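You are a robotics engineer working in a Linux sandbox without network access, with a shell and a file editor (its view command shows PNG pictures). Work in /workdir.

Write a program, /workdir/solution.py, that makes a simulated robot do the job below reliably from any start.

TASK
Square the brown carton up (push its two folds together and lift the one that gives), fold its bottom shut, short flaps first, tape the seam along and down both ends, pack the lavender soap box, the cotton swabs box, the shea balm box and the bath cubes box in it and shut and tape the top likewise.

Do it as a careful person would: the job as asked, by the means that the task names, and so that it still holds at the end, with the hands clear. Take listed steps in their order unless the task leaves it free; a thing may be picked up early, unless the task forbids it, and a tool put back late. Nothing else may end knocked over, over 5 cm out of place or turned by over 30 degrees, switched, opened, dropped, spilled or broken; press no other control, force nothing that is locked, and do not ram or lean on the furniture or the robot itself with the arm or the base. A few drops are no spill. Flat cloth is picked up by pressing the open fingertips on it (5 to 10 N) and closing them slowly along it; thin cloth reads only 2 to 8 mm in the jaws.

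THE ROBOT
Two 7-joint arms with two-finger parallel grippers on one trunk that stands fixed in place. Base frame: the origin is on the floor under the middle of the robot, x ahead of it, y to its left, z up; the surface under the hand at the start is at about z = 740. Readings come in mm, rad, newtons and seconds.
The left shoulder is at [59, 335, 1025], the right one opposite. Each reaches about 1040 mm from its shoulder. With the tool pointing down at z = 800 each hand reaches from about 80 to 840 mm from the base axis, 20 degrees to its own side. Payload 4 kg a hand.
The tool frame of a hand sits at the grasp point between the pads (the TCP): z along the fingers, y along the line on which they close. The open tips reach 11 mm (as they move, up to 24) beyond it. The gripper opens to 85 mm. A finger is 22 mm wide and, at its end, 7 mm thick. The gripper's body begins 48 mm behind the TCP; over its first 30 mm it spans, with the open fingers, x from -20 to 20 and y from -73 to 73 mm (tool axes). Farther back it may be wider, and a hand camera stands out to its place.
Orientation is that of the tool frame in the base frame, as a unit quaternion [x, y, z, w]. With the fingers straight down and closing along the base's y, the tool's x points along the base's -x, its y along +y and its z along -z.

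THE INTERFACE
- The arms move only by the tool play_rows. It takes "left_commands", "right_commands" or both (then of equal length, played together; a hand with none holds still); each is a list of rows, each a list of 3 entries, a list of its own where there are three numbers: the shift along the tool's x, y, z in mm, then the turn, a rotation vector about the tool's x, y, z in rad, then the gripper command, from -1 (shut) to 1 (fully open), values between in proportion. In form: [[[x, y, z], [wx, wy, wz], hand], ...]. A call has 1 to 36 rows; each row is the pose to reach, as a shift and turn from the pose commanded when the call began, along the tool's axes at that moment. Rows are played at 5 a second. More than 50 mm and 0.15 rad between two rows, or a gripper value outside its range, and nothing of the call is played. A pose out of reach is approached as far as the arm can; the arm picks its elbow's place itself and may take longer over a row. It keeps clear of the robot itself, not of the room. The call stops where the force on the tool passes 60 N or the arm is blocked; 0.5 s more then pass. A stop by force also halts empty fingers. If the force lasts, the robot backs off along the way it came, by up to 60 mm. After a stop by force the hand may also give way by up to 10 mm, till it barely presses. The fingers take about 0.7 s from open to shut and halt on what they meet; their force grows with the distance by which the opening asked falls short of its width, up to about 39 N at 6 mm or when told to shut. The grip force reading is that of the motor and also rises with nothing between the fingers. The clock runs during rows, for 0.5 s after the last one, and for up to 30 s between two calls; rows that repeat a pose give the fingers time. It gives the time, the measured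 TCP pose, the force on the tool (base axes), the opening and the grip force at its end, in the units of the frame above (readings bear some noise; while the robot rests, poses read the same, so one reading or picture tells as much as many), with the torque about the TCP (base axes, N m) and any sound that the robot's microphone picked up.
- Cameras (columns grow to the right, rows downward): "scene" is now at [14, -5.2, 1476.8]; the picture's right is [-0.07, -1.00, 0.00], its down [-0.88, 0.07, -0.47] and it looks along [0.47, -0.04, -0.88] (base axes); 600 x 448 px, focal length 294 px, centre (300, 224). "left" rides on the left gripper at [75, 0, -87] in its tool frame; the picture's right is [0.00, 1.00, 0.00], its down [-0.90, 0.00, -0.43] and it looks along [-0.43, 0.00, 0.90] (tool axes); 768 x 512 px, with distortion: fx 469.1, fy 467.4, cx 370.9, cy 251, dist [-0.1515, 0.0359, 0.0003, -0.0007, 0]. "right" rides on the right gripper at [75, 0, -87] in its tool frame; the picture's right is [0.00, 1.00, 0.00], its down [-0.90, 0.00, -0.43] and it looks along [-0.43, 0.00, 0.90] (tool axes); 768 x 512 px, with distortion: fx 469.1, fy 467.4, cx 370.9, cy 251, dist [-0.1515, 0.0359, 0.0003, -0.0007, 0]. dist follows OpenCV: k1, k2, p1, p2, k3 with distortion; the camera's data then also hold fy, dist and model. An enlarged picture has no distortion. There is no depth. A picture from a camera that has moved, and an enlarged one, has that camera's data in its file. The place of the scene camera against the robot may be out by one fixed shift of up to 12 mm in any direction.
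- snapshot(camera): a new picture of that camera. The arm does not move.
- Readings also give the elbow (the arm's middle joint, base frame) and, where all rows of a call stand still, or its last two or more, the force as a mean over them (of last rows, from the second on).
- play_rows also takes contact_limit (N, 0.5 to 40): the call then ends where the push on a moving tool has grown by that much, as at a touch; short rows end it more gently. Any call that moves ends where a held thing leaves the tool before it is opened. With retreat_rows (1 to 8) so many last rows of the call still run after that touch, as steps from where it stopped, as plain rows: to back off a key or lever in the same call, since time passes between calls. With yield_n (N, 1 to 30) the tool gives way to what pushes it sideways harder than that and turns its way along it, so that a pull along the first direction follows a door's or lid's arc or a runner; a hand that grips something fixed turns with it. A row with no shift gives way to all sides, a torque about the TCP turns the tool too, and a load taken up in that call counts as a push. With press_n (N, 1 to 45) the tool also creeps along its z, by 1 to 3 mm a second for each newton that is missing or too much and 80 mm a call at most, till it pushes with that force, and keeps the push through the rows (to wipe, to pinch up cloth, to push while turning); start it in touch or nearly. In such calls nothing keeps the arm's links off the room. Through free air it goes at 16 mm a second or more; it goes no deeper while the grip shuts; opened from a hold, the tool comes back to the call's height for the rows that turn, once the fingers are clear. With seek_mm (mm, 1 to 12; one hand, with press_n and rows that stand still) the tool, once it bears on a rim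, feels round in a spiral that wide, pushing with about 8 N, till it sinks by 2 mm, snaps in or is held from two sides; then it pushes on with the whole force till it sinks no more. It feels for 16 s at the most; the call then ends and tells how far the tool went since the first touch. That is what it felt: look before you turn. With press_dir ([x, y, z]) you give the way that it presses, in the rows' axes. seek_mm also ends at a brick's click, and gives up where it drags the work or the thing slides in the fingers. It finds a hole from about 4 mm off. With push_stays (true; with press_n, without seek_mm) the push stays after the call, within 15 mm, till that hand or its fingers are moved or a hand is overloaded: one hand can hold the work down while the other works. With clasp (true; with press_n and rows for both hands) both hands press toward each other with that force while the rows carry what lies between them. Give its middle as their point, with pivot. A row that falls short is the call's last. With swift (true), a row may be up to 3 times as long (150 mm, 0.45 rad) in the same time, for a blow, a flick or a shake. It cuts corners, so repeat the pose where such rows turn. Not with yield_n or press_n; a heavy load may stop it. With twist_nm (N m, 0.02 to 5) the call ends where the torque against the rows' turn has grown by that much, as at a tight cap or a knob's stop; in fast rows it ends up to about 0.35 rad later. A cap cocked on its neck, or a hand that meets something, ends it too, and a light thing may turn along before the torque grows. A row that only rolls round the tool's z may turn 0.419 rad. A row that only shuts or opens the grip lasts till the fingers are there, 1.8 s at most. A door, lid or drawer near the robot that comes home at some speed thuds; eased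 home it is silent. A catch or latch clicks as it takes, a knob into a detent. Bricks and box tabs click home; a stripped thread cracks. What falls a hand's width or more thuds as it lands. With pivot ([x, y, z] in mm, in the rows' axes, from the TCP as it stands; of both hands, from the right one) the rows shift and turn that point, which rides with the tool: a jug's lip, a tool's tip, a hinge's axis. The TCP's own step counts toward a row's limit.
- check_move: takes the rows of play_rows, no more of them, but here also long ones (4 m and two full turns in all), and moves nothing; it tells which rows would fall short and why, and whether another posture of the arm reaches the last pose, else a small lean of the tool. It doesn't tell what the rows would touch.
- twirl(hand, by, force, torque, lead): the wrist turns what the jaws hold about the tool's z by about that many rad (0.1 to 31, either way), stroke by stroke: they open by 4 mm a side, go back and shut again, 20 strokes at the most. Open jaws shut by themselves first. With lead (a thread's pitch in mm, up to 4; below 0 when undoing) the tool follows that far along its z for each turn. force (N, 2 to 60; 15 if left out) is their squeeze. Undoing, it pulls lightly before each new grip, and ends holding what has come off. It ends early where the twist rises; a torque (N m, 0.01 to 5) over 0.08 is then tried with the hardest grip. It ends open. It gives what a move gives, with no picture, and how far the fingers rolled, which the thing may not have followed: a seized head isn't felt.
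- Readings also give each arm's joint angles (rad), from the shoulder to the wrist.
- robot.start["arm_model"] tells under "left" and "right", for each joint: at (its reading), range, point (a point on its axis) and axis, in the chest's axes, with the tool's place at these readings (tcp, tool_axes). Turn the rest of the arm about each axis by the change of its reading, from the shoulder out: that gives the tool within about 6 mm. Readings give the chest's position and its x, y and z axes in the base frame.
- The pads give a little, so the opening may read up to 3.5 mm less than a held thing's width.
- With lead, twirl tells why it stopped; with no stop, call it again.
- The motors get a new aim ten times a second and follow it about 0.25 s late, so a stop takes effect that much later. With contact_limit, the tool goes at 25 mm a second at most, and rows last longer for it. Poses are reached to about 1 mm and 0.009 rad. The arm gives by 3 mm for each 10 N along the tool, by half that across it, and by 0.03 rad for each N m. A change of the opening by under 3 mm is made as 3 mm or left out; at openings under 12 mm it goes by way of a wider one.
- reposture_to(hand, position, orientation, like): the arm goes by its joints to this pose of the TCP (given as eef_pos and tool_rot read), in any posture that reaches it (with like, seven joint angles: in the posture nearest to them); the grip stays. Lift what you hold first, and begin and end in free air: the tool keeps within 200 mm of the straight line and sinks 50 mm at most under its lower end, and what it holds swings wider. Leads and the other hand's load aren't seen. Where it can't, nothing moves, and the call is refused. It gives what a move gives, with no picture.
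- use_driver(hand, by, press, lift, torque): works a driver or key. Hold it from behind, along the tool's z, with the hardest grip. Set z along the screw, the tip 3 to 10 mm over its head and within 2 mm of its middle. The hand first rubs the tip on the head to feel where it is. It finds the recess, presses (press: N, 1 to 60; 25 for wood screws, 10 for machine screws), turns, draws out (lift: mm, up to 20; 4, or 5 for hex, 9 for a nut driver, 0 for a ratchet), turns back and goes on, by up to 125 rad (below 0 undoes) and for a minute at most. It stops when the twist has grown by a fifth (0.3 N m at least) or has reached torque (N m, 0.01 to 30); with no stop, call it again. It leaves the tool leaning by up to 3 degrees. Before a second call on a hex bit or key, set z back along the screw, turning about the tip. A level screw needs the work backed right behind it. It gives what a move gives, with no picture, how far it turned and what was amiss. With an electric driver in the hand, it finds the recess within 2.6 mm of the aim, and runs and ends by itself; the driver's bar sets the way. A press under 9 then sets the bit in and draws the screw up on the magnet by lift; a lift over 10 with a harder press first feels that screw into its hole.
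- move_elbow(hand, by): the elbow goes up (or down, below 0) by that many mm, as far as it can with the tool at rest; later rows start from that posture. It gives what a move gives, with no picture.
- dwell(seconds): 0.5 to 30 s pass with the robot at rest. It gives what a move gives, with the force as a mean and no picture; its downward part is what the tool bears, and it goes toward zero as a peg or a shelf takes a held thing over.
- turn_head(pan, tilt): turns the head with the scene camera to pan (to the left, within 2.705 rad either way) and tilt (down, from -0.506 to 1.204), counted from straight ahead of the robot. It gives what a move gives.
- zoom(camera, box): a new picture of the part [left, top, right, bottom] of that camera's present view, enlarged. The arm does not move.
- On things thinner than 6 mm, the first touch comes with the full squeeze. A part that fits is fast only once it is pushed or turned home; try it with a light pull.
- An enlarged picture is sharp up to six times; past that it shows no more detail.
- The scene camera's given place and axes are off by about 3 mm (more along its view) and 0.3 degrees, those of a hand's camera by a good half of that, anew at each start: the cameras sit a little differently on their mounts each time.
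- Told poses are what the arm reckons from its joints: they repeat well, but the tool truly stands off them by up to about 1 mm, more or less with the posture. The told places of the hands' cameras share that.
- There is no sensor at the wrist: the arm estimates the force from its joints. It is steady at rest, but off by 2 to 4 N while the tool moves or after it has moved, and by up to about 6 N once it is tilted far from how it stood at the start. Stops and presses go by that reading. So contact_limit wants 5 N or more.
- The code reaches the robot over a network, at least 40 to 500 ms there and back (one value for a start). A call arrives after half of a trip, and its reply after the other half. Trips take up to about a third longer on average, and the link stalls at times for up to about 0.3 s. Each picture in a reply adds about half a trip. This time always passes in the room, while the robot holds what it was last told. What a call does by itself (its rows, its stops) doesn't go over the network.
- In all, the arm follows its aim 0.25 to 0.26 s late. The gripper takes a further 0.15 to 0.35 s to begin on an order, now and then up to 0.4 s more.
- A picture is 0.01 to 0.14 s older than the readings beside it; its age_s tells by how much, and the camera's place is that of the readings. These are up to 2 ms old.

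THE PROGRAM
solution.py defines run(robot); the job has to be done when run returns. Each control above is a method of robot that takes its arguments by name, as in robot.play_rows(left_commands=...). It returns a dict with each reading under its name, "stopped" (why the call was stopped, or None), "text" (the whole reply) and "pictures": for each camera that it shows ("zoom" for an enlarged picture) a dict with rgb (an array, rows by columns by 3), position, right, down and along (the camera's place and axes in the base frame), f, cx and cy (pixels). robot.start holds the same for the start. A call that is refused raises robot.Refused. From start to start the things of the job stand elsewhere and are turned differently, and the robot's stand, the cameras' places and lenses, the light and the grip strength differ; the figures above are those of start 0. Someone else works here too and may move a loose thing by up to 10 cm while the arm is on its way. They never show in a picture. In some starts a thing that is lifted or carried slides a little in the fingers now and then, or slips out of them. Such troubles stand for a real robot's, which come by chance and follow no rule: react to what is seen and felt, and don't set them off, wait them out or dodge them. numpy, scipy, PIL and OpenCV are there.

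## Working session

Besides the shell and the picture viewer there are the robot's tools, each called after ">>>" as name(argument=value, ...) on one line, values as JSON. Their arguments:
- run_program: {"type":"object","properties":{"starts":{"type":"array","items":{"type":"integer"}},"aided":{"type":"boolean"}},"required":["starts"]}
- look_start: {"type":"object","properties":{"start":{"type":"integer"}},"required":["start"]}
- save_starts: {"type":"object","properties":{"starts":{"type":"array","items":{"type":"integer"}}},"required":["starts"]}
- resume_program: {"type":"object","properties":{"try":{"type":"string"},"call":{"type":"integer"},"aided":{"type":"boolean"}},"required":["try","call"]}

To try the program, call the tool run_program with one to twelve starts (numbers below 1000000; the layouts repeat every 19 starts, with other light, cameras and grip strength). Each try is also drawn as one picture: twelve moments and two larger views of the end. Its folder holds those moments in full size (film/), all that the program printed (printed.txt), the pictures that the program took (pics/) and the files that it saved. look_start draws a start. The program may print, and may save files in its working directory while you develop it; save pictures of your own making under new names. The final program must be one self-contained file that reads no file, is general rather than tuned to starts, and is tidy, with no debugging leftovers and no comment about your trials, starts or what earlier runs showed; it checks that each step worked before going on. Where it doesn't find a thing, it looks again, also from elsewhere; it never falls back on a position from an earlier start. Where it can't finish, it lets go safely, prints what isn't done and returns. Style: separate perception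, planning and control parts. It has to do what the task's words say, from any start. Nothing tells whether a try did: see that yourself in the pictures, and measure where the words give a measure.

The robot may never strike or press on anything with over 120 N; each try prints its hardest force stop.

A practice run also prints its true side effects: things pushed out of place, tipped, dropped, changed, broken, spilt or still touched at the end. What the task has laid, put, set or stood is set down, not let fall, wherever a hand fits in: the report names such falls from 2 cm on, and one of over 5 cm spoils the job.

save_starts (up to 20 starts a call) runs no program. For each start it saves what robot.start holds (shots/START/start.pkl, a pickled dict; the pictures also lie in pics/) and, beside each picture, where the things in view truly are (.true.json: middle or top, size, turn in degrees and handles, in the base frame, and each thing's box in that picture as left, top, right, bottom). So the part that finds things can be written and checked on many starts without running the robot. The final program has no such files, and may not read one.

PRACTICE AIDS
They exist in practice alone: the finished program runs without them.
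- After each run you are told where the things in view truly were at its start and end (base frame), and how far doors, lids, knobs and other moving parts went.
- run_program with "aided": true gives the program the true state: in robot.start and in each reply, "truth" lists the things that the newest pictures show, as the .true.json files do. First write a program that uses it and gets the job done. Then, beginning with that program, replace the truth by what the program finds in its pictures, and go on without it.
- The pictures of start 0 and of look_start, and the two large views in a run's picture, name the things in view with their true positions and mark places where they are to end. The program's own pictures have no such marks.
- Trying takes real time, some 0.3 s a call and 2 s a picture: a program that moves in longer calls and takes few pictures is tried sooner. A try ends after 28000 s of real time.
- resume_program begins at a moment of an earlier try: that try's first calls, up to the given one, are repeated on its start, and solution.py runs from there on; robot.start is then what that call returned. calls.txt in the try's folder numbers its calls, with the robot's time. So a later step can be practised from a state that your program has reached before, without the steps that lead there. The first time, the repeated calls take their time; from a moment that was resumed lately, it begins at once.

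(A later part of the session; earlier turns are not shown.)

```bash
cd /workdir; cat dev/s/2_plan.py dev/s/3_control.py
```

```text
# ======================================================================================
# Planning: hand poses for each manoeuvre, and where on the table to do them
# ======================================================================================

FOLD_GAP = 68.0             # the fingers' spread on the flat carton and on its end walls
CLASP_HALF = 108.0          # a clasp aims this far from the middle, so that it squeezes gently
CLASP_TILT, TURN_TILT = 50.0, 12.0
HOLD_SIDE = 33.0            # the hand on the short flaps leaves this room for the first long flap
START_LEAN, FIRST_LEAN, TOP_LEAN, END_LEAN, CUT_LEAN = 10.0, 15.0, 20.0, 54.0, 34.0
START_DEPTH, END_DEPTH, CUT_DEPTH = 60.0, 74.0, 56.0
WALL_ROLL = OUT_LONG + ROLLER_RADIUS            # the roller's middle as it touches an end wall

# Places of the roller's middle as (along the seam, above the top, lean of the gun).
APPROACH = ((-72, 82, FIRST_LEAN), (-80, 42, FIRST_LEAN), (-OUT_LONG, 27, FIRST_LEAN),
            (-WALL_ROLL - 6, 18, FIRST_LEAN), (-WALL_ROLL - 13, 0, FIRST_LEAN), (-WALL_ROLL - 13, -START_DEPTH, START_LEAN))
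STRIP = ((-WALL_ROLL, -START_DEPTH, START_LEAN), (-HALF_LONG, 12, FIRST_LEAN), (HALF_LONG, 12, TOP_LEAN),
         (WALL_ROLL, 0, END_LEAN), (WALL_ROLL, -END_DEPTH, END_LEAN), (WALL_ROLL + 20, -CUT_DEPTH, CUT_LEAN))
STACK_OFFSET, GRIP_DEPTH = 49.0, 18.0
CARRY_HEIGHT = TABLE + RIM_UPRIGHT + FLAP + 65      # of the TCP with a box in the hand

# The carton's section about the clasped point as (away from the robot, up), before each quarter turn.
QUARTER_TURNS = {
    "tube": ((-FLAT_HALF, FLAT_HALF), (-OUT_SHORT, OUT_SHORT)),
    "inverted": ((-OUT_SHORT, OUT_SHORT), (-FLAT_HALF, WALL / 2 + BOARD)),
    "lying": ((-FLAT_HALF + 12, WALL / 2 + BOARD + 12), (-OUT_SHORT, OUT_SHORT)),
}


def slide_poses(flat, height):
    """Both hands on top of the flat carton."""
    return (Pose.touching(flat.at(FLAT_LEFT + 40, 0, height), axes(-Z, flat.u), 0.0),
            Pose.touching(flat.at(FLAT_RIGHT - 40, 0, height), axes(-Z, flat.u), 0.0))


def left_fold_pose(flat, tilt, push):
    """The left fingers against the fold that stays on the table."""
    spot = flat.at(FLAT_LEFT + push, 0, 0.6 + 2 * PAD_HALF * sin(tilt) + 4 * ramp(tilt, 10, 30))
    return Pose.touching(spot, leaning(-flat.u, tilt, -flat.u), FOLD_GAP, x=-PAD_HALF)


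def right_fold_pose(flat, angle, push=0.0, press=0.0, hooked=False):
    """The right fingers on the fold that rises, with the end walls at this angle to the table.

    The near finger keeps to the wall; on the way up the far one swings over the top to press on it.
    """
    u, w = flat.u, flat.w
    dip, swing = (1.0, 1.0) if hooked else (ramp(angle, 45, 62), ramp(angle, 60, 82))
    closing = cos(13 * dip) * (u * sin(55 * swing) - w * cos(55 * swing)) - sin(13 * dip) * Z
    fingers = unit(-Z + closing * closing[2])
    side = np.cross(closing, fingers)
    R = axes(fingers, side * np.sign(side @ (u + w)))
    short = 2 * HALF_SHORT
    height = short * sin(angle) - 4 * ramp(angle, 10, 30) - press
    along = HALF_LONG + short * cos(angle) + BOARD * sin(angle)
    if angle > 80:
        along -= max(0.0, BOARD + short * sin(angle) - height) * cos(angle) / sin(angle)
    spot = flat.at(along - push, -FOLD_GAP / 2, height) - FOLD_GAP / 2 * closing
    return Pose.touching(spot, R, FOLD_GAP, x=-PAD_HALF)


def clasp_poses(middle, u, half, tilt, pitch=0.0):
    """Both hands against the end walls, leaning out by tilt and toward the robot by pitch."""
    up = cos(pitch) * Z - sin(pitch) * np.cross(Z, u)
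    poses = []
    for out in (-u, u):
        R = axes(-sin(tilt) * out - cos(tilt) * up, -cos(tilt) * out + sin(tilt) * up)
        poses.append(Pose.touching(middle + half * out, R, FOLD_GAP, x=PAD_HALF))
    return tuple(poses)


def clasp_middle(carton, shape):
    """The place under the point about which the carton is tipped."""
    return carton.shifted(HALF_SHORT * cos(shape.wall) * (shape.stand == "tube"), -12.0 * (shape.stand == "lying"))


def clasp_height(section, turned):
    """How high the clasped point is while the carton, turned by this angle, just touches the table."""
    return max(a * sin(turned) - b * cos(turned) for a, b in itertools.product(*section))


def pinch_pose(carton, rim, gap):
    """A hand astride the far long flap."""
    return Pose(carton.at(0, HALF_SHORT + BOARD / 2, rim + FLAP - 18), axes(-Z, -carton.u), gap)


def flap_point(hinge, out, angle, radius):
    """A point on the outer face of a flap that is folded in by this angle."""
    return hinge + radius * (cos(angle) * Z - sin(angle) * out) + BOARD * (cos(angle) * out + sin(angle) * Z)


def short_flap_poses(carton, rim, left_angle, right_angle, back=0.0):
    """The shut left hand behind its short flap, and the open right hand astride the other one."""
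    u, height, tilt = carton.u, rim - SHORT_DROP, 20 + 25 * ramp(left_angle, 10, 45)
    hinge = carton.at(-HALF_LONG - back, HOLD_SIDE - 9, height)
    radius, edge = (56.0, -PAD_HALF) if left_angle <= 90 - tilt else (56.0 - 2 * PAD_HALF, PAD_HALF)
    R = spin(u, 12) @ leaning(-u, tilt, -u)
    left = Pose.touching(flap_point(hinge, -u, left_angle, radius), R, 0.0, x=edge)
    hinge = carton.at(HALF_LONG + back, HOLD_SIDE, height)
    spot = flap_point(hinge, u, right_angle, 62.0 + 5.5 * ramp(right_angle, 60, 90))
    right = Pose.touching(spot - FULL_GAP / 2 * u, axes(-Z, carton.w), FULL_GAP)
    return left, right


def long_flap_pose(carton, rim, side, angle, press=0.0, lead=0.0):
    """The fingertips on the top edge of the long flap on this side; lead takes them toward its hinge.

    The camera is toward the far side for both hands, so the left hand leans more as it nears the right one.
    """
    out = side * carton.w
    tilt = 35.0 if side > 0 else 28 + 20 * ramp(angle, 0, 40)
    hinge, R = carton.at(0, side * HALF_SHORT, rim), leaning(out, tilt, carton.w)
    if angle <= 90 - tilt:
        spot, edge = flap_point(hinge, out, angle, FLAP), -lead
    else:
        spot, edge = flap_point(hinge, out, angle, FLAP - PAD_HALF - lead), PAD_HALF
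    return Pose.touching(spot - press * Z, R, FULL_GAP / 2, x=side * edge)


def seam_hold_pose(carton, rim, press):
    """The left hand astride the seam, near the end that is taped last."""
    R = leaning(carton.u, 8, carton.u)
    return Pose.touching(carton.at(62, 0, rim + BOARD - press), R, 72.0, x=PAD_HALF)


def side_hold_pose(carton, rim, press):
    """The left hand on the near long flap, out of the gun's way."""
    R = leaning(-carton.w, 43, carton.w)
    return Pose.touching(carton.at(0, -58, rim + BOARD - press), R, 72.0, x=-PAD_HALF)


@dataclass(frozen=True, eq=False)
class GunHold:
    """How the right hand holds the gun: the TCP and the tool's axes in the gun's frame."""
    p: np.ndarray
    R: np.ndarray

    @staticmethod
    def tilted(tilt):
        return GunHold(GUN_GRIP, leaning(-X, tilt, X))

    def hand(self, origin, frame, gap=0.0):
        """The hand's pose for the gun at this origin with these axes."""
        return Pose(origin + frame @ self.p, frame @ self.R, gap)

    def gun(self, pose):
        """The gun's origin and axes for the hand at this pose."""
        frame = pose.R @ self.R.T
        return pose.p - frame @ self.p, frame

    def lying(self, gun, gap):
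        return self.hand(gun.at(0, 0, GUN_PLANE), gun.frame, gap)

    def rolling(self, carton, rim, along, above, lean):
        """The roller's middle in the seam's plane, with the gun leaning from upright toward the last end."""
        frame = axes(carton.w, -cos(lean) * Z - sin(lean) * carton.u)
        return self.hand(carton.at(along, 0, rim + BOARD + above) - frame @ GUN_ROLLER, frame)

    def secure(self):
        """Whether the handle is still well between the pads, at a tilt that the arm can work with."""
        along, _, up = self.p - GUN_GRIP
        return -25 < along < 14 and up < 12 and -0.2 < self.R[0, 2] < sin(48)

    def roller(self, pose):
        origin, frame = self.gun(pose)
        return origin + frame @ GUN_ROLLER


def stack_pose(carton, end, base, size):
    """The left hand with a box at rest in this end of the carton, on a base of this height."""
    spot = carton.at(end * (STACK_OFFSET - 6), 0, FLOOR + base + size[2] - GRIP_DEPTH)
    return Pose.touching(spot, axes(-Z, -end * carton.u), size[0])


def box_pose(box, flip):
    """The open left hand astride a box; flip chooses the camera's side."""
    spot = box.place.at(0, flip * 6, box.base + box.size[2] - GRIP_DEPTH)
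    return Pose.touching(spot, axes(-Z, flip * box.place.w), box.size[0]).opened(min(FULL_GAP, box.size[0] + 22))


def outline(u0, u1, w0, w1, step=25.0):
    """Points round a rectangle, as (u, w)."""
    us, ws = (np.linspace(a, b, 2 + int((b - a) / step)) for a, b in ((u0, u1), (w0, w1)))
    return np.array([(u, w) for u in us for w in (w0, w1)] + [(u, w) for u in (u0, u1) for w in ws])


def line_distance(points, a, b):
    share = np.clip(np.sum((points - a) * (b - a), -1) / np.sum((b - a) ** 2, -1), 0, 1)
    return np.linalg.norm(points - a - share[..., None] * (b - a), axis=-1)


class SitePlanner:
    """Chooses places where the carton fits and both arms have room. Margins are in rad, or mm / 150."""

    SWIVELS = np.arange(0.0, 91.0, 10.0)
    CHEST_FRONT, CHEST_TOP = 170.0, 897.0

    def __init__(self, models, table):
        self.models, self.table = models, table
        self.sites = np.array([(x, y, 0.0) for x in range(320, 600, 10) for y in range(-340, -30, 10)])

    def margins(self, hand, pose, sites, load=()):
        """The margin of a pose that is shifted to each site, for each swivel of the elbow."""
        arm = self.models[hand]
        p, (side, _, along) = pose.p + sites, pose.R.T
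        wrists = p - arm.hand * along
        elbows = arm.elbows(wrists, self.SWIVELS)
        span = np.linalg.norm(wrists - arm.shoulder, axis=1)
        bend = (span ** 2 - arm.upper ** 2 - arm.fore ** 2) / (2 * arm.upper * arm.fore)
        elbow_joint = np.arccos(np.clip(bend, -1, 1))
        wrist_joint = np.arccos(np.clip((wrists[:, None] - elbows) @ along / arm.fore, -1, 1))
        joints = np.minimum(arm.high[3] - elbow_joint + 0.1, elbow_joint - 0.25 - np.maximum(0, bend - 1))
        joints = np.minimum(joints[:, None], np.minimum(arm.high[5] - wrist_joint, wrist_joint - 0.15))
        room = elbows[..., 2] - (TABLE + 200)
        balls = [(p, 25), (p - 60 * along, 60), (p - 97 * along + 80 * side, 22), (p - 130 * along, 42)]
        balls += [(point + sites, radius) for point, radius in load]
        for point, radius in balls:
            room = np.minimum(room, line_distance(point[:, None], arm.shoulder, elbows) - 48 - radius)
        for point, radius in balls + [(p - 220 * along, 42), (wrists, 48)]:
            chest = np.hypot(np.maximum(0, point[:, 0] - self.CHEST_FRONT), np.maximum(0, point[:, 2] - self.CHEST_TOP))
            post = line_distance(point, arm.shoulder, arm.shoulder - 130 * Z) - 50
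            free = np.minimum(np.minimum(chest, post), self.table.leaflet_distance(point) - 10)
            room = np.minimum(room, free[:, None] - radius)
        return np.minimum(joints, room / 150)

    def floor_margin(self, yaw, points, sites, spare):
        """The margin of an outline to the things on the table; negative where it has less than `spare`."""
        spots = sites[:, None, :2] + points @ Place(0, 0, yaw).frame[:2, :2].T
        return (self.table.clearance(spots).min(1) - spare) / 60

    def edge_margin(self, yaw, sites):
        """How well the middle of each wall stands inside the table's edge."""
        walls = np.array([(-OUT_LONG, 0), (OUT_LONG, 0), (0, -OUT_SHORT), (0, OUT_SHORT)])
        return (self.table.inside(sites[:, None, :2] + walls @ Place(0, 0, yaw).frame[:2, :2].T).min(1) - 10) / 120

    def turning_site(self, near, flat):
        """Where to tip the carton over, and the hands' pitch at the start; if flat, it is also opened there."""
        footprint = [outline(-185, 185, -FLAT_HALF, FLAT_HALF)]
        if flat:
            footprint = [outline(-OUT_LONG, FLAT_RIGHT, -FLAT_HALF, FLAT_HALF),
                         outline(FLAT_LEFT - 34, FLAT_RIGHT + 32, -45, 45)]
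        best = (-np.inf,)
        for yaw, pitch in itertools.product((-102, -96, -90, -84, -78), (40, 30, 20)):
            origin = Place(0, 0, yaw)
            score = np.minimum(self.floor_margin(yaw, np.vstack(footprint), self.sites, 2),
                               self.edge_margin(yaw, self.sites))
            poses = [clasp_poses(origin.at(0, 0, height), origin.u, half, CLASP_TILT, pitch - turned)
                     for height, turned in ((OUT_SHORT, 0), (FLAT_HALF, 0), (FLAT_HALF, 90), (70, 90))
                     for half in (CLASP_HALF, 135)]
            if flat:
                poses += [(left_fold_pose(origin, 30, 0), right_fold_pose(origin, angle)) for angle in (2, 96, 140)]
            for pair in poses:
                for hand, pose in zip(HANDS, pair):
                    score = np.minimum(score, self.margins(hand, pose, self.sites).max(1))
            away = np.hypot(self.sites[:, 0] - near.x, self.sites[:, 1] - near.y)
            score = np.minimum(score, 0.3) - away / 6000 - abs(yaw + 90) / 600 + pitch / 1500
            i = score.argmax()
            best = max(best, (score[i], *self.sites[i, :2], yaw, pitch))
        if best[0] < -0.1:
            raise Trouble("there is no room on the table to turn the carton over")
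        return Place(*best[1:4]), best[4]

    def gun_hold(self, gun):
        """The most tilted hold, up to 25 degrees, in which the right arm reaches the gun."""
        for tilt in (25, 20, 15, 10, 5):
            hold = GunHold.tilted(tilt)
            if self.margins("right", hold.lying(gun, 0), np.zeros((1, 3))).max() > 0.13:
                return hold
        return GunHold.tilted(0)

    def viewing_pose(self, carton, rim):
        """The left hand with its camera looking down on the open carton from its left."""
        return Pose(carton.at(0, 0, rim + FLAP + 80) + 150 * Y, leaning(Y, 15, Y) @ spin(Z, 0), FULL_GAP)

    def end_viewing_pose(self, carton, rim):
        """The left hand with its camera on the end wall that the head can't see."""
        return Pose(carton.at(-OUT_LONG - 15, -35, rim + 95), leaning(-carton.u, 10, -carton.u), FULL_GAP)

    def gun_rest(self, gun, hold):
        """The hand's pose for laying the gun down; where that tilt is out of reach, the table turns it in the fingers."""
        rest = hold.lying(gun, 0)
        while rest.R[:, 2] @ gun.u > 0.05 and self.margins("right", rest, np.zeros((1, 3))).max() < 0.1:
            rest = replace(rest, R=spin(gun.w, 3) @ rest.R)
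        return rest

    def taping_margins(self, origin, hold, sites, rims):
        """The right arm's margin along the whole strip, for each swivel of its elbow."""
        result = np.inf
        for rim in rims:
            for where in APPROACH + STRIP:
                pose = hold.rolling(origin, rim, *where)
                middle, frame = hold.gun(pose)
                load = ((middle + frame @ GUN_BUTT, 20), (middle + frame @ GUN_HUB, ROLL_RADIUS + 3))
                result = np.minimum(result, self.margins("right", pose, sites, load))
        return result

    def taping_site(self, hold, rim):
        """Where to shut and tape the carton, and to pack it if it stands upright."""
        best = (-np.inf,)
        for yaw in range(-170, -114, 5):
            origin = Place(0, 0, yaw)
            score = np.minimum(self.floor_margin(yaw, outline(-OUT_LONG, OUT_LONG, -OUT_SHORT, OUT_SHORT), self.sites, 8),
                               self.edge_margin(yaw, self.sites))
            sites = self.sites[score > -0.1]
            score = np.minimum(score[score > -0.1], self.taping_margins(origin, hold, sites, [rim]).max(1))
            poses = [(hand, pose.moved(lift * Z)) for angle, lift in ((0, 40), (45, 0), (90, 0))
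                     for hand, pose in zip(HANDS, short_flap_poses(origin, rim, angle, angle, back=lift / 2))]
            poses += [(hand, long_flap_pose(origin, rim, side, angle).moved(lift * Z))
                      for hand, side in zip(HANDS, (-1, 1)) for angle, lift in ((0, 30), (90, 0))]
            poses += [("left", seam_hold_pose(origin, rim, press)) for press in (0, -65)]
            poses += [("left", side_hold_pose(origin, rim, 0))]
            if rim == RIM_UPRIGHT:
                poses += [("left", stack_pose(origin, end, 185, (50, 80, 40))) for end in (-1, 1)]
            for hand, pose in poses:
                score = np.minimum(score, self.margins(hand, pose, sites).max(1))
            if len(sites):
                i = score.argmax()
                best = max(best, (score[i], *sites[i, :2], yaw))
        if best[0] < -0.05:
            raise Trouble("there is no room on the table to tape the carton")
        return Place(*best[1:])

    def slide_path(self, start, goal):
        """Places by which the flat carton gets to the goal with the most room."""
        points = outline(FLAT_LEFT, FLAT_RIGHT, -FLAT_HALF, FLAT_HALF)
        middle = (FLAT_LEFT + FLAT_RIGHT) / 2
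        a, b = start.shifted(middle), goal.shifted(middle)
        best = None
        for turned, dx, dy in itertools.product((0.5, 0.15, 0.85), (0, -25, -50), (0, -25, 25)):
            half = a.toward(b, 0.5)
            via = Place(half.x + dx, half.y + dy, a.toward(b, turned).yaw)
            path = [p.toward(q, f).shifted(-middle) for p, q in ((a, via), (via, b)) for f in (0.25, 0.5, 0.75, 1)]
            room = [self.table.clearance(p.at()[:2] + points @ p.frame[:2, :2].T).min() for p in path]
            score = np.minimum(room, 25).sum() + 4 * min(min(room), 15) - np.hypot(dx, dy) / 10
            if best is None or score > best[0]:
                best = (score, path)
        return best[1]


# ======================================================================================
# Control
# ======================================================================================

class Arms:
    """Moves the hands through poses in the base frame and keeps track of what they were last told."""

    ROWS_PER_CALL = 36

    def __init__(self, robot, models):
        self.robot, self.models, self.reading = robot, models, robot.start
        self.told = {hand: self.measured(hand) for hand in HANDS}
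        self.held = {}      # the width of what each hand holds
        self.sounds = []

    def measured(self, hand):
        turn = Rotation.from_quat(self.reading[hand + "_tool_rot"]).as_matrix()
        return Pose(np.array(self.reading[hand + "_eef_pos"], float), turn, self.opening(hand))

    def opening(self, hand):
        return float(self.reading[hand + "_opening"])

    def joints(self, hand):
        return np.array(self.reading[hand + "_joint angles"], float)

    def force(self, hand):
        return np.array(self.reading[hand + "_ft_force"], float)

    def torque(self, hand):
        return np.array(self.reading[hand + "_torque"], float)

    def give(self, hand):
        """How far a load has pushed the hand off the pose it was told."""
        return self.measured(hand).p - self.told[hand].p

    def heard(self, sound):
        return any(sound in line for line in self.sounds)

    def _check_loads(self):
        for hand, width in list(self.held.items()):
            squeezed = self.opening(hand) > self.told[hand].gap + 0.8 and self.reading[hand + "_gripper_force"] > 3
            if not squeezed or abs(self.opening(hand) - width) > 5:
                del self.held[hand]
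                raise Trouble(f"the {hand} hand has lost its hold")

    def _note(self, reading):
        self.reading = reading
        self.sounds += [line for line in reading["text"].splitlines() if line.startswith("heard")]

    def _adopt(self, hand):
        self.told[hand] = self.measured(hand).opened(self.told[hand].gap)

    def _rows(self, legs, step, turn):
        """Poses for each hand, row by row, through its waypoints; the hands pass their waypoints together."""
        now = {hand: self.told[hand] for hand in legs}
        rows = []
        for i in range(max(map(len, legs.values()))):
            goal = {hand: poses[min(i, len(poses) - 1)] for hand, poses in legs.items()}
            count = max(max(np.linalg.norm(goal[hand].p - now[hand].p) / step,
                            np.linalg.norm(now[hand].turn_to(goal[hand])) / turn) for hand in legs)
            count = max(1, int(np.ceil(count - 1e-6)))
            rows += [{hand: now[hand].toward(goal[hand], k / count) for hand in legs} for k in range(1, count + 1)]
            now = goal
        return rows

    def _play(self, rows, options):
        """One call. Returns the number of rows that were done, and why it stopped, if it did."""
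        commands = {}
        for hand in rows[0]:
            start = self.told[hand]
            commands[hand + "_commands"] = [
                [(start.R.T @ (row[hand].p - start.p)).tolist(), start.turn_to(row[hand]).tolist(),
                 float(np.clip(2 * row[hand].gap / FULL_GAP - 1, -1, 1))] for row in rows]
        try:
            self._note(self.robot.play_rows(**commands, **options))
        except self.robot.Refused as refusal:
            raise Trouble(f"a move was refused: {refusal}") from refusal
        stop = self.reading["stopped"]
        if not stop:
            self.told.update(rows[-1])
            short = [line for line in self.reading["text"].splitlines() if "out of reach" in line]
            for hand in rows[0]:
                if any(line.startswith(hand) for line in short):
                    self._adopt(hand)
            return len(rows), short[0] if short else None
        number = re.search(r"row (\d+)", stop)
        done = min(int(number.group(1)), len(rows)) if number else len(rows)
        self.told.update(rows[done - 1])
        for hand in HANDS:
            self._adopt(hand)
        return done, stop

    def reposture(self, hand, pose, q=None):
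        """Go by the joints to a nearby pose in free air, in this posture or the usual one."""
        q = self.models[hand].usual(pose) if q is None else q
        try:
            self._note(self.robot.reposture_to(hand=hand, position=pose.p.tolist(), like=q.tolist(),
                                               orientation=Rotation.from_matrix(pose.R).as_quat().tolist()))
        except self.robot.Refused:
            return
        self.told[hand] = pose.opened(self.told[hand].gap)

    def unwind(self, hand):
        """Bring an arm whose hand is far from everything into its usual posture, if it is not."""
        model, q = self.models[hand], self.joints(hand)
        if q[1] < 0.05 or q[5] < 0.1 or abs(q[4]) > 2 or model.swivel(model.forward(q)[2]) < 3:
            self.reposture(hand, self.told[hand])

    def _set_elbow(self, hand, q):
        """Swing the elbow to its place in this posture, with the tool at rest."""
        model = self.models[hand]
        now = model.forward(self.joints(hand))[2]
        if model.swivel(now) < 2:
            return self.reposture(hand, self.told[hand], q)
        try:
            self._note(self.robot.move_elbow(hand=hand, by=float(model.forward(q)[2][3, 2] - now[3, 2])))
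        except self.robot.Refused:
            pass

    def ready_elbow(self, hand, poses, enough=0.05):
        """Set the elbow so that the arm can follow the poses. Returns how many of them it then can."""
        model, q = self.models[hand], self.joints(hand)
        margins = model.margins_along(q, poses)
        if margins.min() >= enough:
            return len(poses)

        def merit(margins, swivel):
            return np.minimum.accumulate(np.minimum(margins, 0.35)).mean() + min(margins.min(), 0.35) - abs(swivel - 40) / 900

        best = (merit(margins, 40), margins, None)
        for swivel, posture in model.swung(q, self.told[hand]):
            margins = model.margins_along(posture, poses)
            if merit(margins, swivel) > best[0] + 0.01:
                best = (merit(margins, swivel), margins, posture)
        _, margins, posture = best
        if posture is not None:
            self._set_elbow(hand, posture)
        tight = np.flatnonzero(margins < min(0.04, margins[0] - 0.01))
        return max(2, tight[0] - 2) if len(tight) else len(poses)

    def prepare(self, left=None, right=None):
        """Set the elbows for a whole manoeuvre while the hands are still free."""
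        for hand, poses in zip(HANDS, (left, right)):
            if poses is not None:
                self.ready_elbow(hand, [row[hand] for row in self._rows({hand: list(poses)}, 60, 0.2)], enough=0.25)

    def move(self, left=None, right=None, step=45.0, turn=0.13, rest=0, **options):
        """Play waypoints (or one pose) for one hand or both. Returns whether a touch ended it early."""
        legs = {hand: [poses] if isinstance(poses, Pose) else list(poses)
                for hand, poses in zip(HANDS, (left, right)) if poses is not None}
        rows = self._rows(legs, step, turn)
        rows += rows[-1:] * rest
        for _ in range(len(rows) + 4):
            if not rows:
                break
            before = dict(self.told)
            count = min(self.ready_elbow(hand, [row[hand] for row in rows[:self.ROWS_PER_CALL]]) for hand in rows[0])
            done, stop = self._play(rows[:count], options)
            self._check_loads()
            if not stop:
                rows = rows[done:]
            elif "left the tool" in stop:
                # Fingers that come free of a load read like a loss, so go on.
                rest_of = [{**before, **row} for row in rows[done - 1:]]
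                rows = self._rows({hand: [row[hand] for row in rest_of] for hand in HANDS}, step, turn)
            elif "contact_limit" in options and "out of reach" not in stop:
                return True
            else:
                raise Trouble(stop)
        return False

    def grip(self, hand, gap):
        self.move(**{hand: self.told[hand].opened(gap)}, rest=4)

    def take(self, hand, gap, width):
        self.grip(hand, gap)
        self.held[hand] = width
        self._check_loads()

    def release(self, hand, gap):
        del self.held[hand]
        self.grip(hand, gap)

    def lift(self, left=None, right=None, step=30.0):
        """Shift the hands by these vectors."""
        shifts = {hand: shift for hand, shift in zip(HANDS, (left, right)) if shift is not None}
        self.move(**{hand: self.told[hand].moved(shift) for hand, shift in shifts.items()}, step=step)

    def _roll_path(self, hand, goal):
        """Waypoints to the goal that roll the way round for which the wrist has the room."""
        start = self.told[hand]
        upright = [spin_between(pose.R[:, 2], -Z) @ pose.R for pose in (start, goal)]
        roll = np.degrees(np.arctan2(np.cross(upright[0][:, 0], upright[1][:, 0])[2], upright[0][:, 0] @ upright[1][:, 0]))
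        model, best = self.models[hand], None
        for angle in (roll, roll - 360 * np.sign(roll)):
            path = []
            for share in np.linspace(0, 1, 9)[1:]:
                along = unit((1 - share) * start.R[:, 2] + share * goal.R[:, 2])
                R = spin_between(-Z, along) @ spin(Z, share * angle) @ upright[0]
                path.append(Pose(start.p + share * (goal.p - start.p), R, goal.gap))
            q, beyond = self.joints(hand), 0.0
            for pose in path:
                q = model.follow(q, pose, limited=False)[0]
                beyond = max(beyond, abs(q[6]) - 2.6)
            cost = beyond + abs(angle) / 720
            if best is None or cost < best[0]:
                best = (cost, path)
        return best[1]

    def carry(self, hand, goal):
        """Go to a pose in free air with a long load, by the way that leaves the joints the most room."""
        start, model = self.told[hand], self.models[hand]
        best = (-np.inf, None)
        for share, turned, inward in itertools.product((0.25, 0.5), (0.25, 0.5, 0.75), (0, 60, 120)):
            via = start.toward(goal, turned)
            p = start.p + share * (goal.p - start.p)
            via = replace(via, p=p + inward * unit((model.shoulder - p) * [1, 1, 0])).level(max(start.p[2], goal.p[2]) - 30)
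            rows = [row[hand] for row in self._rows({hand: [via, goal]}, 80, 0.25)]
            merit = min(model.margins_along(self.joints(hand), rows).min(), 0.25) - inward / 3000
            best = max(best, (merit, via), key=lambda option: option[0])
        self.move(**{hand: [best[1], goal]}, step=30, turn=0.1)

    def swing(self, left=None, right=None):
        """Go straight to poses in free air, however far the hands have to roll."""
        self.move(**{hand: self._roll_path(hand, goal) for hand, goal in zip(HANDS, (left, right)) if goal is not None},
                  turn=0.145)
```

```bash
cd /workdir; sed -n 1,260p dev/s/4_job.py
```

```text
# ======================================================================================
# The job
# ======================================================================================

class Job:
    """The steps in their order. Each looks before it touches, and looks again to see that it worked.

    A step that raises Trouble can be begun anew once the hands have let go.
    """

    ASIDE = {"left": np.array([430.0, 210.0, 1035.0]), "right": np.array([430.0, -520.0, 1035.0])}
    ATTEMPTS = 5

    def __init__(self, robot):
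        models = {hand: ArmModel(robot.start, hand) for hand in HANDS}
        self.arms = Arms(robot, models)
        self.sight = Sight(robot, self.arms)
        self.planner = SitePlanner(models, self.sight.table)
        self.carton = self.shape = self.site = self.pitch = None
        self.gun = self.gun_home = self.hold = self.box_home = None
        self.stacks = {-1: 0.0, 1: 0.0}
        self.attempt = 0

    def steps(self):
        return [
            ("look the table over", self.survey),
            ("square the carton up", self.square_up),
            ("stand it bottom up", lambda: self.quarter_turn(TUBE, INVERTED)),
            ("place it for taping", self.bring_to_taping),
            ("fold the bottom shut", self.fold_shut),
            ("tape the bottom", self.tape),
            ("put the tape gun back", self.put_gun_back),
            ("place the carton for turning", self.carry_shut),
            ("lay it on its side", lambda: self.quarter_turn(INVERTED.shut(), LYING)),
            ("stand it upright", lambda: self.quarter_turn(LYING, UPRIGHT)),
            ("place it for packing", self.bring_to_taping),
            *[(f"pack the {name}", partial(self.pack, name)) for name in GOODS],
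            ("fold the top shut", self.fold_shut),
            ("tape the top", self.tape),
            ("put the tape gun back", self.put_gun_back),
        ]

    def do(self, step):
        for self.attempt in range(self.ATTEMPTS):
            try:
                return step()
            except Trouble as trouble:
                last = trouble
                self.let_go()
        raise last

    def let_go(self):
        """Put down what the hands hold and take them aside, as far as each part of that works."""
        for part in (self.withdraw_gun, partial(self.withdraw, "left"), partial(self.withdraw, "right"),
                     self.return_box, self.return_gun, partial(self.aside, left=-Y, right=X)):
            with suppress(Trouble):
                part()

    def withdraw(self, hand):
        arms = self.arms
        if hand not in arms.held:
            if 2 < arms.opening(hand) - arms.told[hand].gap:
                arms.grip(hand, min(FULL_GAP, arms.opening(hand) + 12))
            pose = arms.measured(hand).opened(arms.told[hand].gap)
            back = pose.moved(-30 * pose.R[:, 2])
            arms.move(**{hand: [back, back.level(max(back.p[2], self.ASIDE[hand][2]))]}, step=15)

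    def aside(self, left=None, right=None):
        """Take the hands out of the view of the carton, each with its camera toward the given side."""
        goals = {hand: Pose(self.ASIDE[hand], axes(-Z, camera), FOLD_GAP)
                 for hand, camera in zip(HANDS, (left, right)) if camera is not None and hand not in self.arms.held}
        if goals:
            self.arms.swing(**goals)
        for hand in goals:
            self.arms.unwind(hand)

    def look(self, *shapes):
        """Find the carton, which has one of these shapes or else the one it had."""
        self.carton, self.shape = self.sight.carton(self.carton, shapes or [self.shape])
        return self.carton

    def confirm(self):
        if self.sight.carton_moved(self.carton, self.shape):
            raise Trouble("the carton was moved")

    def survey(self):
        arms = self.arms
        arms.move(**{hand: [arms.told[hand].level(max(1045, arms.told[hand].p[2])),
                            replace(arms.told[hand], p=self.ASIDE[hand])] for hand in HANDS})
        for hand in HANDS:
            arms.reposture(hand, Pose(self.ASIDE[hand], axes(-Z, X), FULL_GAP))
        self.carton, self.gun = self.sight.survey(self.attempt)
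        self.shape = FLAT

    # ---- squaring up

    def slide_flat(self):
        """Draw the flat carton to where there is room to open it and tip it over."""
        arms = self.arms
        arms.swing(*slide_poses(self.carton, 190))
        flat = self.carton = self.sight.align(self.carton, FLAT, HANDS)
        self.sight.map_table(flat, FLAT)
        self.site, self.pitch = self.planner.turning_site(flat, flat=True)
        path = [slide_poses(place, 4) for place in [flat] + self.planner.slide_path(flat, self.site)]
        arms.prepare(*zip(*path))
        arms.move(*slide_poses(flat, 45))
        self.confirm()
        arms.move(*path[0], step=8, rest=2)
        arms.move(*zip(*path), step=10, turn=0.05, rest=2)
        arms.move(*[[pose, pose.moved(90 * Z)] for pose in slide_poses(self.site, 30)], step=20)
        self.carton = self.site
        if not self.look(FLAT).near(self.site, 20, 6):
            raise Trouble("the flat carton did not come along")

    def lift_fold(self, push, lower):
        """Push the folds together and lift the right one. Where the carton stays flat, lay it down again."""
        arms, flat, first = self.arms, self.carton, self.shape.wall

        def poses(angle, push):
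            return (left_fold_pose(flat, 7 + 15 * ramp(angle, 50, 75) + 8 * ramp(angle, 85, 92), push),
                    right_fold_pose(flat, angle, push, lower * ramp(angle, 30, 10)))

        def follow(*angles):
            angles = [angle for angle in angles if angle >= first] or [first]
            arms.move(*zip(*[poses(angle, push * ramp(angle, 42, 12)) for angle in angles]), step=4, turn=0.06, rest=2)

        start = poses(first, -10)
        arms.swing(*[pose.moved((110 + 150 * sin(first)) * Z) for pose in start])
        arms.prepare([start[0], left_fold_pose(flat, 30, 0), left_fold_pose(flat, 10, -120).moved(170 * Z)],
                     [right_fold_pose(flat, angle) for angle in (first, 45, 70, 96, 120, 144) if angle >= first])
        arms.move(*[[pose.moved(60 * Z), pose.moved(20 * Z)] for pose in start])
        arms.move(*start, step=8)
        follow(2, 2, *range(3, 13))
        follow(*range(15, 46, 3))
        if (arms.give("right") - arms.give("left")) @ flat.u > 17:
            follow(*range(42, 2, -4), 2)
            arms.move(*start, step=4)
            raise Trouble("the carton does not open")
        follow(*range(50, 90, 5), 88, 92, 96)

    def fold_past_square(self):
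        """Fold the walls well past square, so that they spring back to about square."""
        arms, flat = self.arms, self.carton
        arms.move(right=right_fold_pose(flat, 97, press=11), step=2, rest=2)
        left = arms.told["left"]
        arms.move(left=[left.moved(10 * Z - 12 * flat.u), left.moved(70 * Z - 50 * flat.u),
                        left_fold_pose(flat, 10, -120).moved(170 * Z)])
        arms.move(right=[right_fold_pose(flat, angle, press=11 - 5 * ramp(angle, 105, 120))
                         for angle in np.linspace(97, 144, 12)], step=8, rest=2)
        arms.move(right=[right_fold_pose(flat, angle, press=6 - 10 * ramp(angle, 110, 90), hooked=True)
                         for angle in np.linspace(144, 85, 24)], step=8, rest=2)
        right = arms.told["right"]
        arms.move(right=[right.moved(30 * flat.u + 15 * Z), right.moved(100 * flat.u + 70 * Z)], step=15)

    def square_up(self):
        if self.attempt:
            self.look(FLAT, *HALF_OPEN, TUBE)
        if self.shape == FLAT and not (self.site and self.carton.near(self.site, 20, 6)):
            self.slide_flat()
        self.lift_fold(*((19, 0), (23, 2), (23, -2))[self.attempt % 3])
        self.fold_past_square()
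        self.aside(left=-Y, right=Y)
        self.look(TUBE, *HALF_OPEN, FLAT)
        if self.shape.wall < 72:
            raise Trouble("the carton does not stay square")

    # ---- moving and turning the carton

    def clasp(self, poses, path):
        """Close both hands on the end walls and follow the path; poses(half) has them that far from the middle."""
        arms = self.arms
        arms.move(*poses(OUT_LONG + 22), step=30)
        arms.move(*poses(OUT_LONG + 4), step=10)
        arms.move(*poses(CLASP_HALF), step=3, rest=2)
        if (arms.give("right") - arms.give("left")) @ self.carton.u < 2:
            raise Trouble("the carton is not between the hands")
        arms.move(*zip(*path), step=10, turn=0.06, rest=2)

    def quarter_turn(self, before, after):
        """Tip the carton a quarter turn away from the robot, between both hands."""
        arms, section = self.arms, QUARTER_TURNS[before.stand]
        if self.attempt:
            self.look(before, after)
            if self.shape.stand == after.stand:
                return

        def poses(place, turned, half, lift=0.0):
            middle = place.at(0, 0, clasp_height(section, turned) + lift)
            return clasp_poses(middle, place.u, half, CLASP_TILT, self.pitch - turned)

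        start = clasp_middle(self.carton, self.shape)
        arms.swing(*poses(start, 0, OUT_LONG + 45, 90))
        path = [poses(start.toward(self.site, turned / 90), turned, CLASP_HALF, 10) for turned in range(0, 91, 6)]
        arms.prepare(*zip(*path))
        self.confirm()
        self.clasp(lambda half: poses(start, 0, half), path)
        arms.move(*poses(self.site, 90, CLASP_HALF, 1), step=3, rest=2)
        arms.move(*poses(self.site, 90, OUT_LONG + 8, 1), step=4)
        arms.move(*zip(poses(self.site, 90, OUT_LONG + 25, 8), poses(self.site, 60, OUT_LONG + 70, 110)))
        self.carton = self.site
        if after != LYING:
            self.aside(left=X, right=Y)
        self.look(after, before)
        if self.shape.stand != after.stand:
            raise Trouble("the carton did not tip over")

    def carry_shut(self):
        """Take the carton with its taped bottom up to where it can be tipped over, between both hands."""
        arms, start = self.arms, self.look()
        self.sight.map_table(start, self.shape)
        self.site, self.pitch = self.planner.turning_site(start, flat=False)

        def poses(place, half, lift=0.0):
            return clasp_poses(place.at(0, 0, RIM_INVERTED - 28 + lift), place.u, half, TURN_TILT)

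        arms.swing(*poses(start, OUT_LONG + 25, 90))
        self.confirm()
        self.clasp(lambda half: poses(start, half),
                   [poses(start.toward(self.site, share), CLASP_HALF, 7) for share in np.linspace(0, 1, 13)])
        arms.move(*poses(self.site, CLASP_HALF, 0), step=3, rest=2)
        arms.move(*poses(self.site, OUT_LONG + 8), step=4)
        arms.move(*poses(self.site, OUT_LONG + 60, 40))
        self.carton = self.site
        if not self.look().near(self.site, 25, 8):
            raise Trouble("the carton did not come along")

    def bring_to_taping(self):
        """Take the open carton by its far long flap to where it is shut and taped."""
        arms, rim = self.arms, self.shape.rim
        start = self.look() if self.attempt else self.carton
        self.sight.map_table(start, self.shape)
        goal = self.planner.taping_site(self.planner.gun_hold(self.gun), rim)
        above = pinch_pose(start, rim, 40).moved(70 * Z)
        arms.swing(right=above.level(max(above.p[2], self.ASIDE["right"][2])))
        arms.move(right=above)
        self.confirm()
        arms.move(right=pinch_pose(start, rim, 40), step=15)
        arms.take("right", 0, BOARD)
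        arms.move(right=[pinch_pose(start.toward(goal, share), rim + 1, 0) for share in np.linspace(0, 1, 16)],
                  step=12, turn=0.08, rest=2)
        arms.release("right", 40)
        arms.lift(right=70 * Z)
        self.carton = goal
        arms.move(right=arms.told["right"].level(self.ASIDE["right"][2]))
        arms.swing(left=self.planner.viewing_pose(goal, rim), right=Pose(self.ASIDE["right"], axes(-Z, goal.w), FOLD_GAP))
        self.carton = self.sight.align(goal, self.shape, ["left"])
        self.aside(left=X)
        if not self.carton.near(goal, 20, 6):
            raise Trouble("the carton did not come along")

    # ---- the flaps

    def fold_short_flaps(self):
        """Ends with the open right hand holding both short flaps down."""
        arms, carton, rim = self.arms, self.carton, self.shape.rim
        start = short_flap_poses(carton, rim, 0, 0, back=18)
        arms.swing(*[pose.moved(lift * Z) for pose, lift in zip(start, (50, 60))])
        self.confirm()
```

```bash
cd /workdir; sed -n 260,520p dev/s/4_job.py; cat dev/table_truth.py
```

```text
        self.confirm()
        arms.move(*start, step=20)
        path = [short_flap_poses(carton, rim, min(95, angle + 15 * ramp(angle, 25, 55)), angle)
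                for angle in range(0, 96, 5)]
        arms.move(*zip(*path), step=7, rest=2)
        above = start[0].moved(40 * Z).opened(FULL_GAP / 2)
        arms.move(left=[arms.told["left"].moved(12 * Z - 25 * carton.u), above, above.moved(-110 * carton.w)], step=25)

    def fold_long_flap(self, hand, first, lead):
        arms, carton, rim, side = self.arms, self.carton, self.shape.rim, -1 if hand == "left" else 1
        above = long_flap_pose(carton, rim, side, first, press=-15)
        path = [long_flap_pose(carton, rim, side, angle, 4 * ramp(angle, 80, 50), lead * ramp(angle, 55, 85))
                for angle in np.linspace(first, 91, 16)]
        arms.swing(**{hand: above.moved(20 * Z + 30 * side * carton.w)})
        arms.prepare(**{hand: path})
        arms.move(**{hand: above}, step=20)
        arms.move(**{hand: path[0]}, step=4, rest=2)
        arms.move(**{hand: path}, step=6, rest=2)

    def fold_shut(self):
        arms, shapes = self.arms, self.shape.folding_stages()
        carton, rim = self.look(*(shapes if self.attempt else shapes[:1])), self.shape.rim
        near, far = self.shape.flaps[:2]
        if max(near, far) < 20:
            self.fold_short_flaps()
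        self.fold_long_flap("left", near, lead=20)
        arms.lift(right=110 * Z * (max(near, far) < 20), step=20)
        self.fold_long_flap("right", far, lead=10)
        arms.move(*[[long_flap_pose(carton, rim, side, angle, lead=20 * ramp(angle, 30, 80))
                     for angle in np.linspace(90, 25, 12)] for side in (-1, 1)], step=8)
        arms.lift(left=50 * Z - 40 * carton.w, right=50 * Z + 40 * carton.w)
        self.aside(left=-Y, right=X)
        self.look(*shapes[::-1])
        if min(self.shape.flaps[:2]) < 25:
            raise Trouble("the long flaps are not folded in")

    # ---- the tape gun

    def take_gun(self):
        arms = self.arms
        self.gun = self.sight.find_gun(self.gun, self.carton, self.shape)
        for height in (150, 150, 60, 60, 60):
            aimed = self.gun
            arms.swing(right=self.planner.gun_hold(aimed).lying(aimed, 50).moved(height * Z))
            self.gun = self.sight.lying_gun(aimed)
            if height < 100 and self.gun.near(aimed, 10, 5):
                break
        self.gun_home = self.gun_home or self.gun
        self.hold = self.planner.gun_hold(self.gun)
        grasp = self.hold.lying(self.gun, 50)
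        arms.move(right=grasp.moved(45 * Z))
        if arms.move(right=grasp, step=5, contact_limit=10):
            raise Trouble("something is in the way of the tape gun's handle")
        arms.take("right", 0, HANDLE_WIDTH)
        arms.lift(right=200 * Z, step=20)
        self.check_hold()

    def check_hold(self):
        """See how the gun sits in the fingers by now."""
        self.hold = self.sight.held_gun(self.hold)
        if not self.hold.secure():
            raise Trouble("the tape gun has slid too far in the fingers")

    def withdraw_gun(self):
        """Raise the gun from the carton before the other hand lets the flaps go."""
        if "right" in self.arms.held and self.hold:
            arms, carton, pose = self.arms, self.carton, self.arms.told["right"]
            along, across, height = carton.frame.T @ (self.hold.roller(pose) - carton.at(0, 0, self.shape.rim))
            if abs(across) < OUT_SHORT and abs(along) < WALL_ROLL + 40 and height < 80:
                pose = pose.moved(18 * np.sign(along) * (height < 5) * carton.u)
                arms.move(right=[pose, pose.moved((80 - height) * Z)], step=12)

    def return_gun(self):
        if "right" in self.arms.held and self.hold:
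            arms = self.arms
            with suppress(Trouble):
                self.hold = self.sight.held_gun(self.hold)
            rest = self.planner.gun_rest(self.gun_home, self.hold)
            arms.carry("right", rest.moved(190 * Z))
            self.gun = self.gun_home
            arms.move(right=rest.moved(45 * Z), step=30)
            arms.move(right=rest, step=5, rest=2)
            arms.release("right", 50)
            arms.lift(right=150 * Z)
        self.hold = None

    def put_gun_back(self):
        if self.attempt and not self.sight.find_gun(self.gun, self.carton, self.shape).near(self.gun_home, 25, 12):
            self.take_gun()
        self.return_gun()
        self.aside(right=Y)
        self.gun = self.sight.find_gun(self.gun, self.carton, self.shape)
        if not self.gun.near(self.gun_home, 25, 12):
            raise Trouble("the tape gun is not back in its place")
        self.gun_home = None

    # ---- the tape

    def roller(self, along, above, lean):
        return self.hold.rolling(self.carton, self.shape.rim, along, above, lean)

    def press_roller(self, end, above, lean, force):
        """Press the roller on this end wall with the force. Returns where along the seam the hand then aims."""
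        arms, along, normal = self.arms, end * (WALL_ROLL - 6), end * self.carton.u
        free = arms.torque("right")
        for _ in range(4):
            arms.move(right=self.roller(along, above, lean), step=4, rest=3)
            lever = np.cross(self.hold.roller(arms.told["right"]) - arms.told["right"].p, normal) / 1000
            missing = force - (arms.torque("right") - free) @ lever / (lever @ lever)
            if abs(missing) < 1.2:
                break
            along -= end * float(np.clip(missing * (0.6 + 30 * lever @ lever), -4, 4))
        if missing > force / 2:
            raise Trouble("the roller does not find the end wall")
        return along

    def start_strip(self):
        """With the left hand holding both flaps shut, run the tape up the first end wall and onto the seam."""
        arms, carton, rim = self.arms, self.carton, self.shape.rim
        hover = self.roller(*APPROACH[0])
        arms.swing(left=seam_hold_pose(carton, rim, -65).moved(-110 * carton.w))
        arms.carry("right", hover)
        arms.prepare(left=[seam_hold_pose(carton, rim, press) for press in (-65, 15)] + [side_hold_pose(carton, rim, 15)],
                     right=[self.roller(*where) for where in APPROACH + STRIP])
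        self.confirm()
        self.check_hold()
        arms.move(left=[seam_hold_pose(carton, rim, press) for press in (-65, -45)], step=30)
        arms.move(left=seam_hold_pose(carton, rim, 15), step=6, rest=2)
        arms.move(right=[self.roller(*where) for where in APPROACH], step=25, turn=0.1, rest=3)
        self.check_hold()
        arms.move(right=self.roller(*APPROACH[-1]), step=10, rest=3)
        arms.sounds.clear()
        along = self.press_roller(-1, -START_DEPTH, START_LEAN, 5.0)
        arms.move(right=[self.roller(along, 0, START_LEAN), self.roller(along + 3, 6, START_LEAN),
                         self.roller(-HALF_LONG, 7, FIRST_LEAN), self.roller(-78, 6, FIRST_LEAN)], step=5, rest=2)
        if not arms.heard("rip"):
            raise Trouble("the tape does not stick")

    def finish_strip(self):
        """With the left hand out of the way, run the tape along the seam and down the last end wall, and cut it."""
        arms, carton, rim = self.arms, self.carton, self.shape.rim
        arms.move(left=seam_hold_pose(carton, rim, -10), step=8)
        arms.move(left=seam_hold_pose(carton, rim, -40).moved(-30 * carton.w))
        arms.swing(left=side_hold_pose(carton, rim, -30))
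        arms.move(left=side_hold_pose(carton, rim, 15), step=6, rest=2)
        arms.move(right=self.roller(HALF_LONG - 4, 6, TOP_LEAN), step=8)
        arms.move(right=[self.roller(OUT_LONG + 4, 6, TOP_LEAN), self.roller(WALL_ROLL + 5, 2, TOP_LEAN + 4)], step=4)
        arms.move(right=self.roller(WALL_ROLL + 5, -6, END_LEAN), turn=0.08, rest=3)
        along = self.press_roller(1, -6, END_LEAN, 6.0)
        arms.move(right=[self.roller(along, -depth, END_LEAN) for depth in (END_DEPTH, END_DEPTH, CUT_DEPTH)], step=6)
        arms.sounds.clear()
        for lean in np.arange(46, CUT_LEAN - 1, -4):
            if not arms.heard("snap"):
                arms.move(right=self.roller(along, -CUT_DEPTH, lean), step=6, rest=2)
        arms.move(right=self.roller(WALL_ROLL + 22, 10 - CUT_DEPTH, 42), step=6)
        arms.move(right=self.roller(WALL_ROLL + 22, 50, 42), step=20)
        arms.move(left=side_hold_pose(carton, rim, -12), step=8)
        arms.lift(left=70 * Z - 30 * carton.w)

    def check_tape(self):
        """Look at the seam and the near end wall with the head, and at the far end wall with the left hand."""
        arms, rim = self.arms, self.shape.rim
        self.aside(left=-Y)
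        self.look(self.shape.shut(), self.shape.folded())
        if min(self.shape.flaps[:2]) < 80:
            raise Trouble("the flaps are not taped shut")
        arms.swing(left=self.planner.end_viewing_pose(self.carton, rim))
        missing = self.sight.untaped(self.carton, rim)
        self.aside(left=-Y)
        if missing:
            raise Trouble(f"there is too little tape on {missing}")

    def tape(self):
        self.take_gun()
        self.look(self.shape.folded(), self.shape.shut())
        self.start_strip()
        self.finish_strip()
        self.return_gun()
        self.aside(right=Y)
        self.check_tape()

    # ---- the goods

    def take_box(self, box):
        arms = self.arms
        flip = max((-1, 1), key=lambda side: side * box.place.w @ (X - Y))
        for height in (150, 60, 60, 60):
            aimed = box
            arms.swing(left=box_pose(box, flip).moved(height * Z))
            box = self.sight.box(aimed)
            if height < 100 and box.place.near(aimed.place, 8, 6):
                break
        grasp = box_pose(box, flip)
        arms.move(left=grasp.moved(30 * Z))
        if arms.move(left=grasp, step=5, contact_limit=7):
            raise Trouble(f"something is in the way of the {box.name}")
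        arms.take("left", box.size[0] - 3, box.size[0])
        self.box_home = arms.told["left"]
        return box

    def set_down(self, rest, slack):
        """Lower the box till it bears, and open the fingers. It has to bear within slack of its rest."""
        arms = self.arms
        for _ in range(2):
            arms.move(left=rest.moved(-2 * Z), step=5, rest=1, contact_limit=6)
            if arms.measured("left").p[2] < rest.p[2] + slack:
                arms.release("left", rest.gap + 12)
                self.box_home = None
                return
        raise Trouble("the box does not get down to its place")

    def return_box(self):
        if "left" in self.arms.held:
            arms, home = self.arms, self.box_home
            arms.move(left=arms.told["left"].level(CARRY_HEIGHT), step=15)
            arms.swing(left=home.level(CARRY_HEIGHT))
            arms.move(left=home.moved(30 * Z), step=25)
            self.set_down(home, 30)
            arms.lift(left=150 * Z)

    def pack(self, name):
        arms = self.arms
        self.look(UPRIGHT)
        box = self.sight.find_box(name, self.carton)
        if not box.within(self.carton):
            box = self.take_box(box)
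            end = min(self.stacks, key=self.stacks.get)
            rest = stack_pose(self.carton, end, self.stacks[end], box.size).opened(arms.told["left"].gap)
            arms.move(left=arms.told["left"].level(CARRY_HEIGHT), step=30)
            self.confirm()
            arms.swing(left=rest.level(CARRY_HEIGHT))
            self.set_down(rest, 14)
            arms.move(left=arms.told["left"].level(CARRY_HEIGHT), step=20)
            box = self.sight.box(Box(name, self.carton.shifted(end * STACK_OFFSET, turn=90), box.size, FLOOR + self.stacks[end]))
            self.aside(left=X)
        if not box.within(self.carton):
            raise Trouble(f"the {name} is not in the carton")
        end = 1 if (box.place.at() - self.carton.at()) @ self.carton.u > 0 else -1
        self.stacks[end] = max(self.stacks[end], box.base + box.size[2] - FLOOR)


def run(robot):
    job = Job(robot)
    steps = job.steps()
    for number, (_, step) in enumerate(steps):
        try:
            job.do(step)
        except Trouble as trouble:
            print(f"Stopped: {trouble}. Not done: {', '.join(name for name, _ in steps[number:])}.")
            return
    print("The carton is packed, shut and taped.")


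class TruthTable:
    def __init__(s,edge,leaf,polys):
        s.edge=edge; s.leaf=leaf
        m=np.ones((400,700),np.uint8)
        for P in polys: cv2.fillPoly(m,[np.int32(np.round(np.c_[(P[:,1]+900)/2,(P[:,0]-100)/2]))],0)
        s.d=ndimage.distance_transform_edt(m)*2-ndimage.distance_transform_edt(1-m)*2
    def clearance(s,P): return ndimage.map_coordinates(s.d,[(P[...,0]-100)/2,(P[...,1]+900)/2],order=1,mode='nearest')
    def inside(s,P): return P[...,0]-s.edge
    def leaflet_distance(s,P):
        c,u=s.leaf; w=np.cross(Z,u); e=unit(0.5*w+Z); n=np.cross(u,e); d=P-c
        return np.sqrt(np.maximum(0,np.abs(d@u)-210)**2+np.maximum(0,d@e-297)**2+(d@n)**2)
def _rect(p,u0,u1,w0,w1): return np.array([p.at(a,b)[:2] for a,b in ((u0,w0),(u1,w0),(u1,w1),(u0,w1))])
def truth_table(L):
    c,u=L['leaf']; lp=Place(c[0],c[1],np.degrees(np.arctan2(u[1],u[0]))); g=Place(*L['gun']); t=Place(*L['tray'][0][:2],L['tray'][1])
    circ=np.array([g.at(38+54*np.cos(a),10.5+54*np.sin(a))[:2] for a in np.linspace(0,6.28,20)])
    return TruthTable(L['edge'],L['leaf'],[_rect(lp,-210,210,0,190),_rect(t,-100,100,-140,140),circ,_rect(g,-152,-15,-28,-5),_rect(g,60,155,-62,0),_rect(g,-45,-15,-5,25)])
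```

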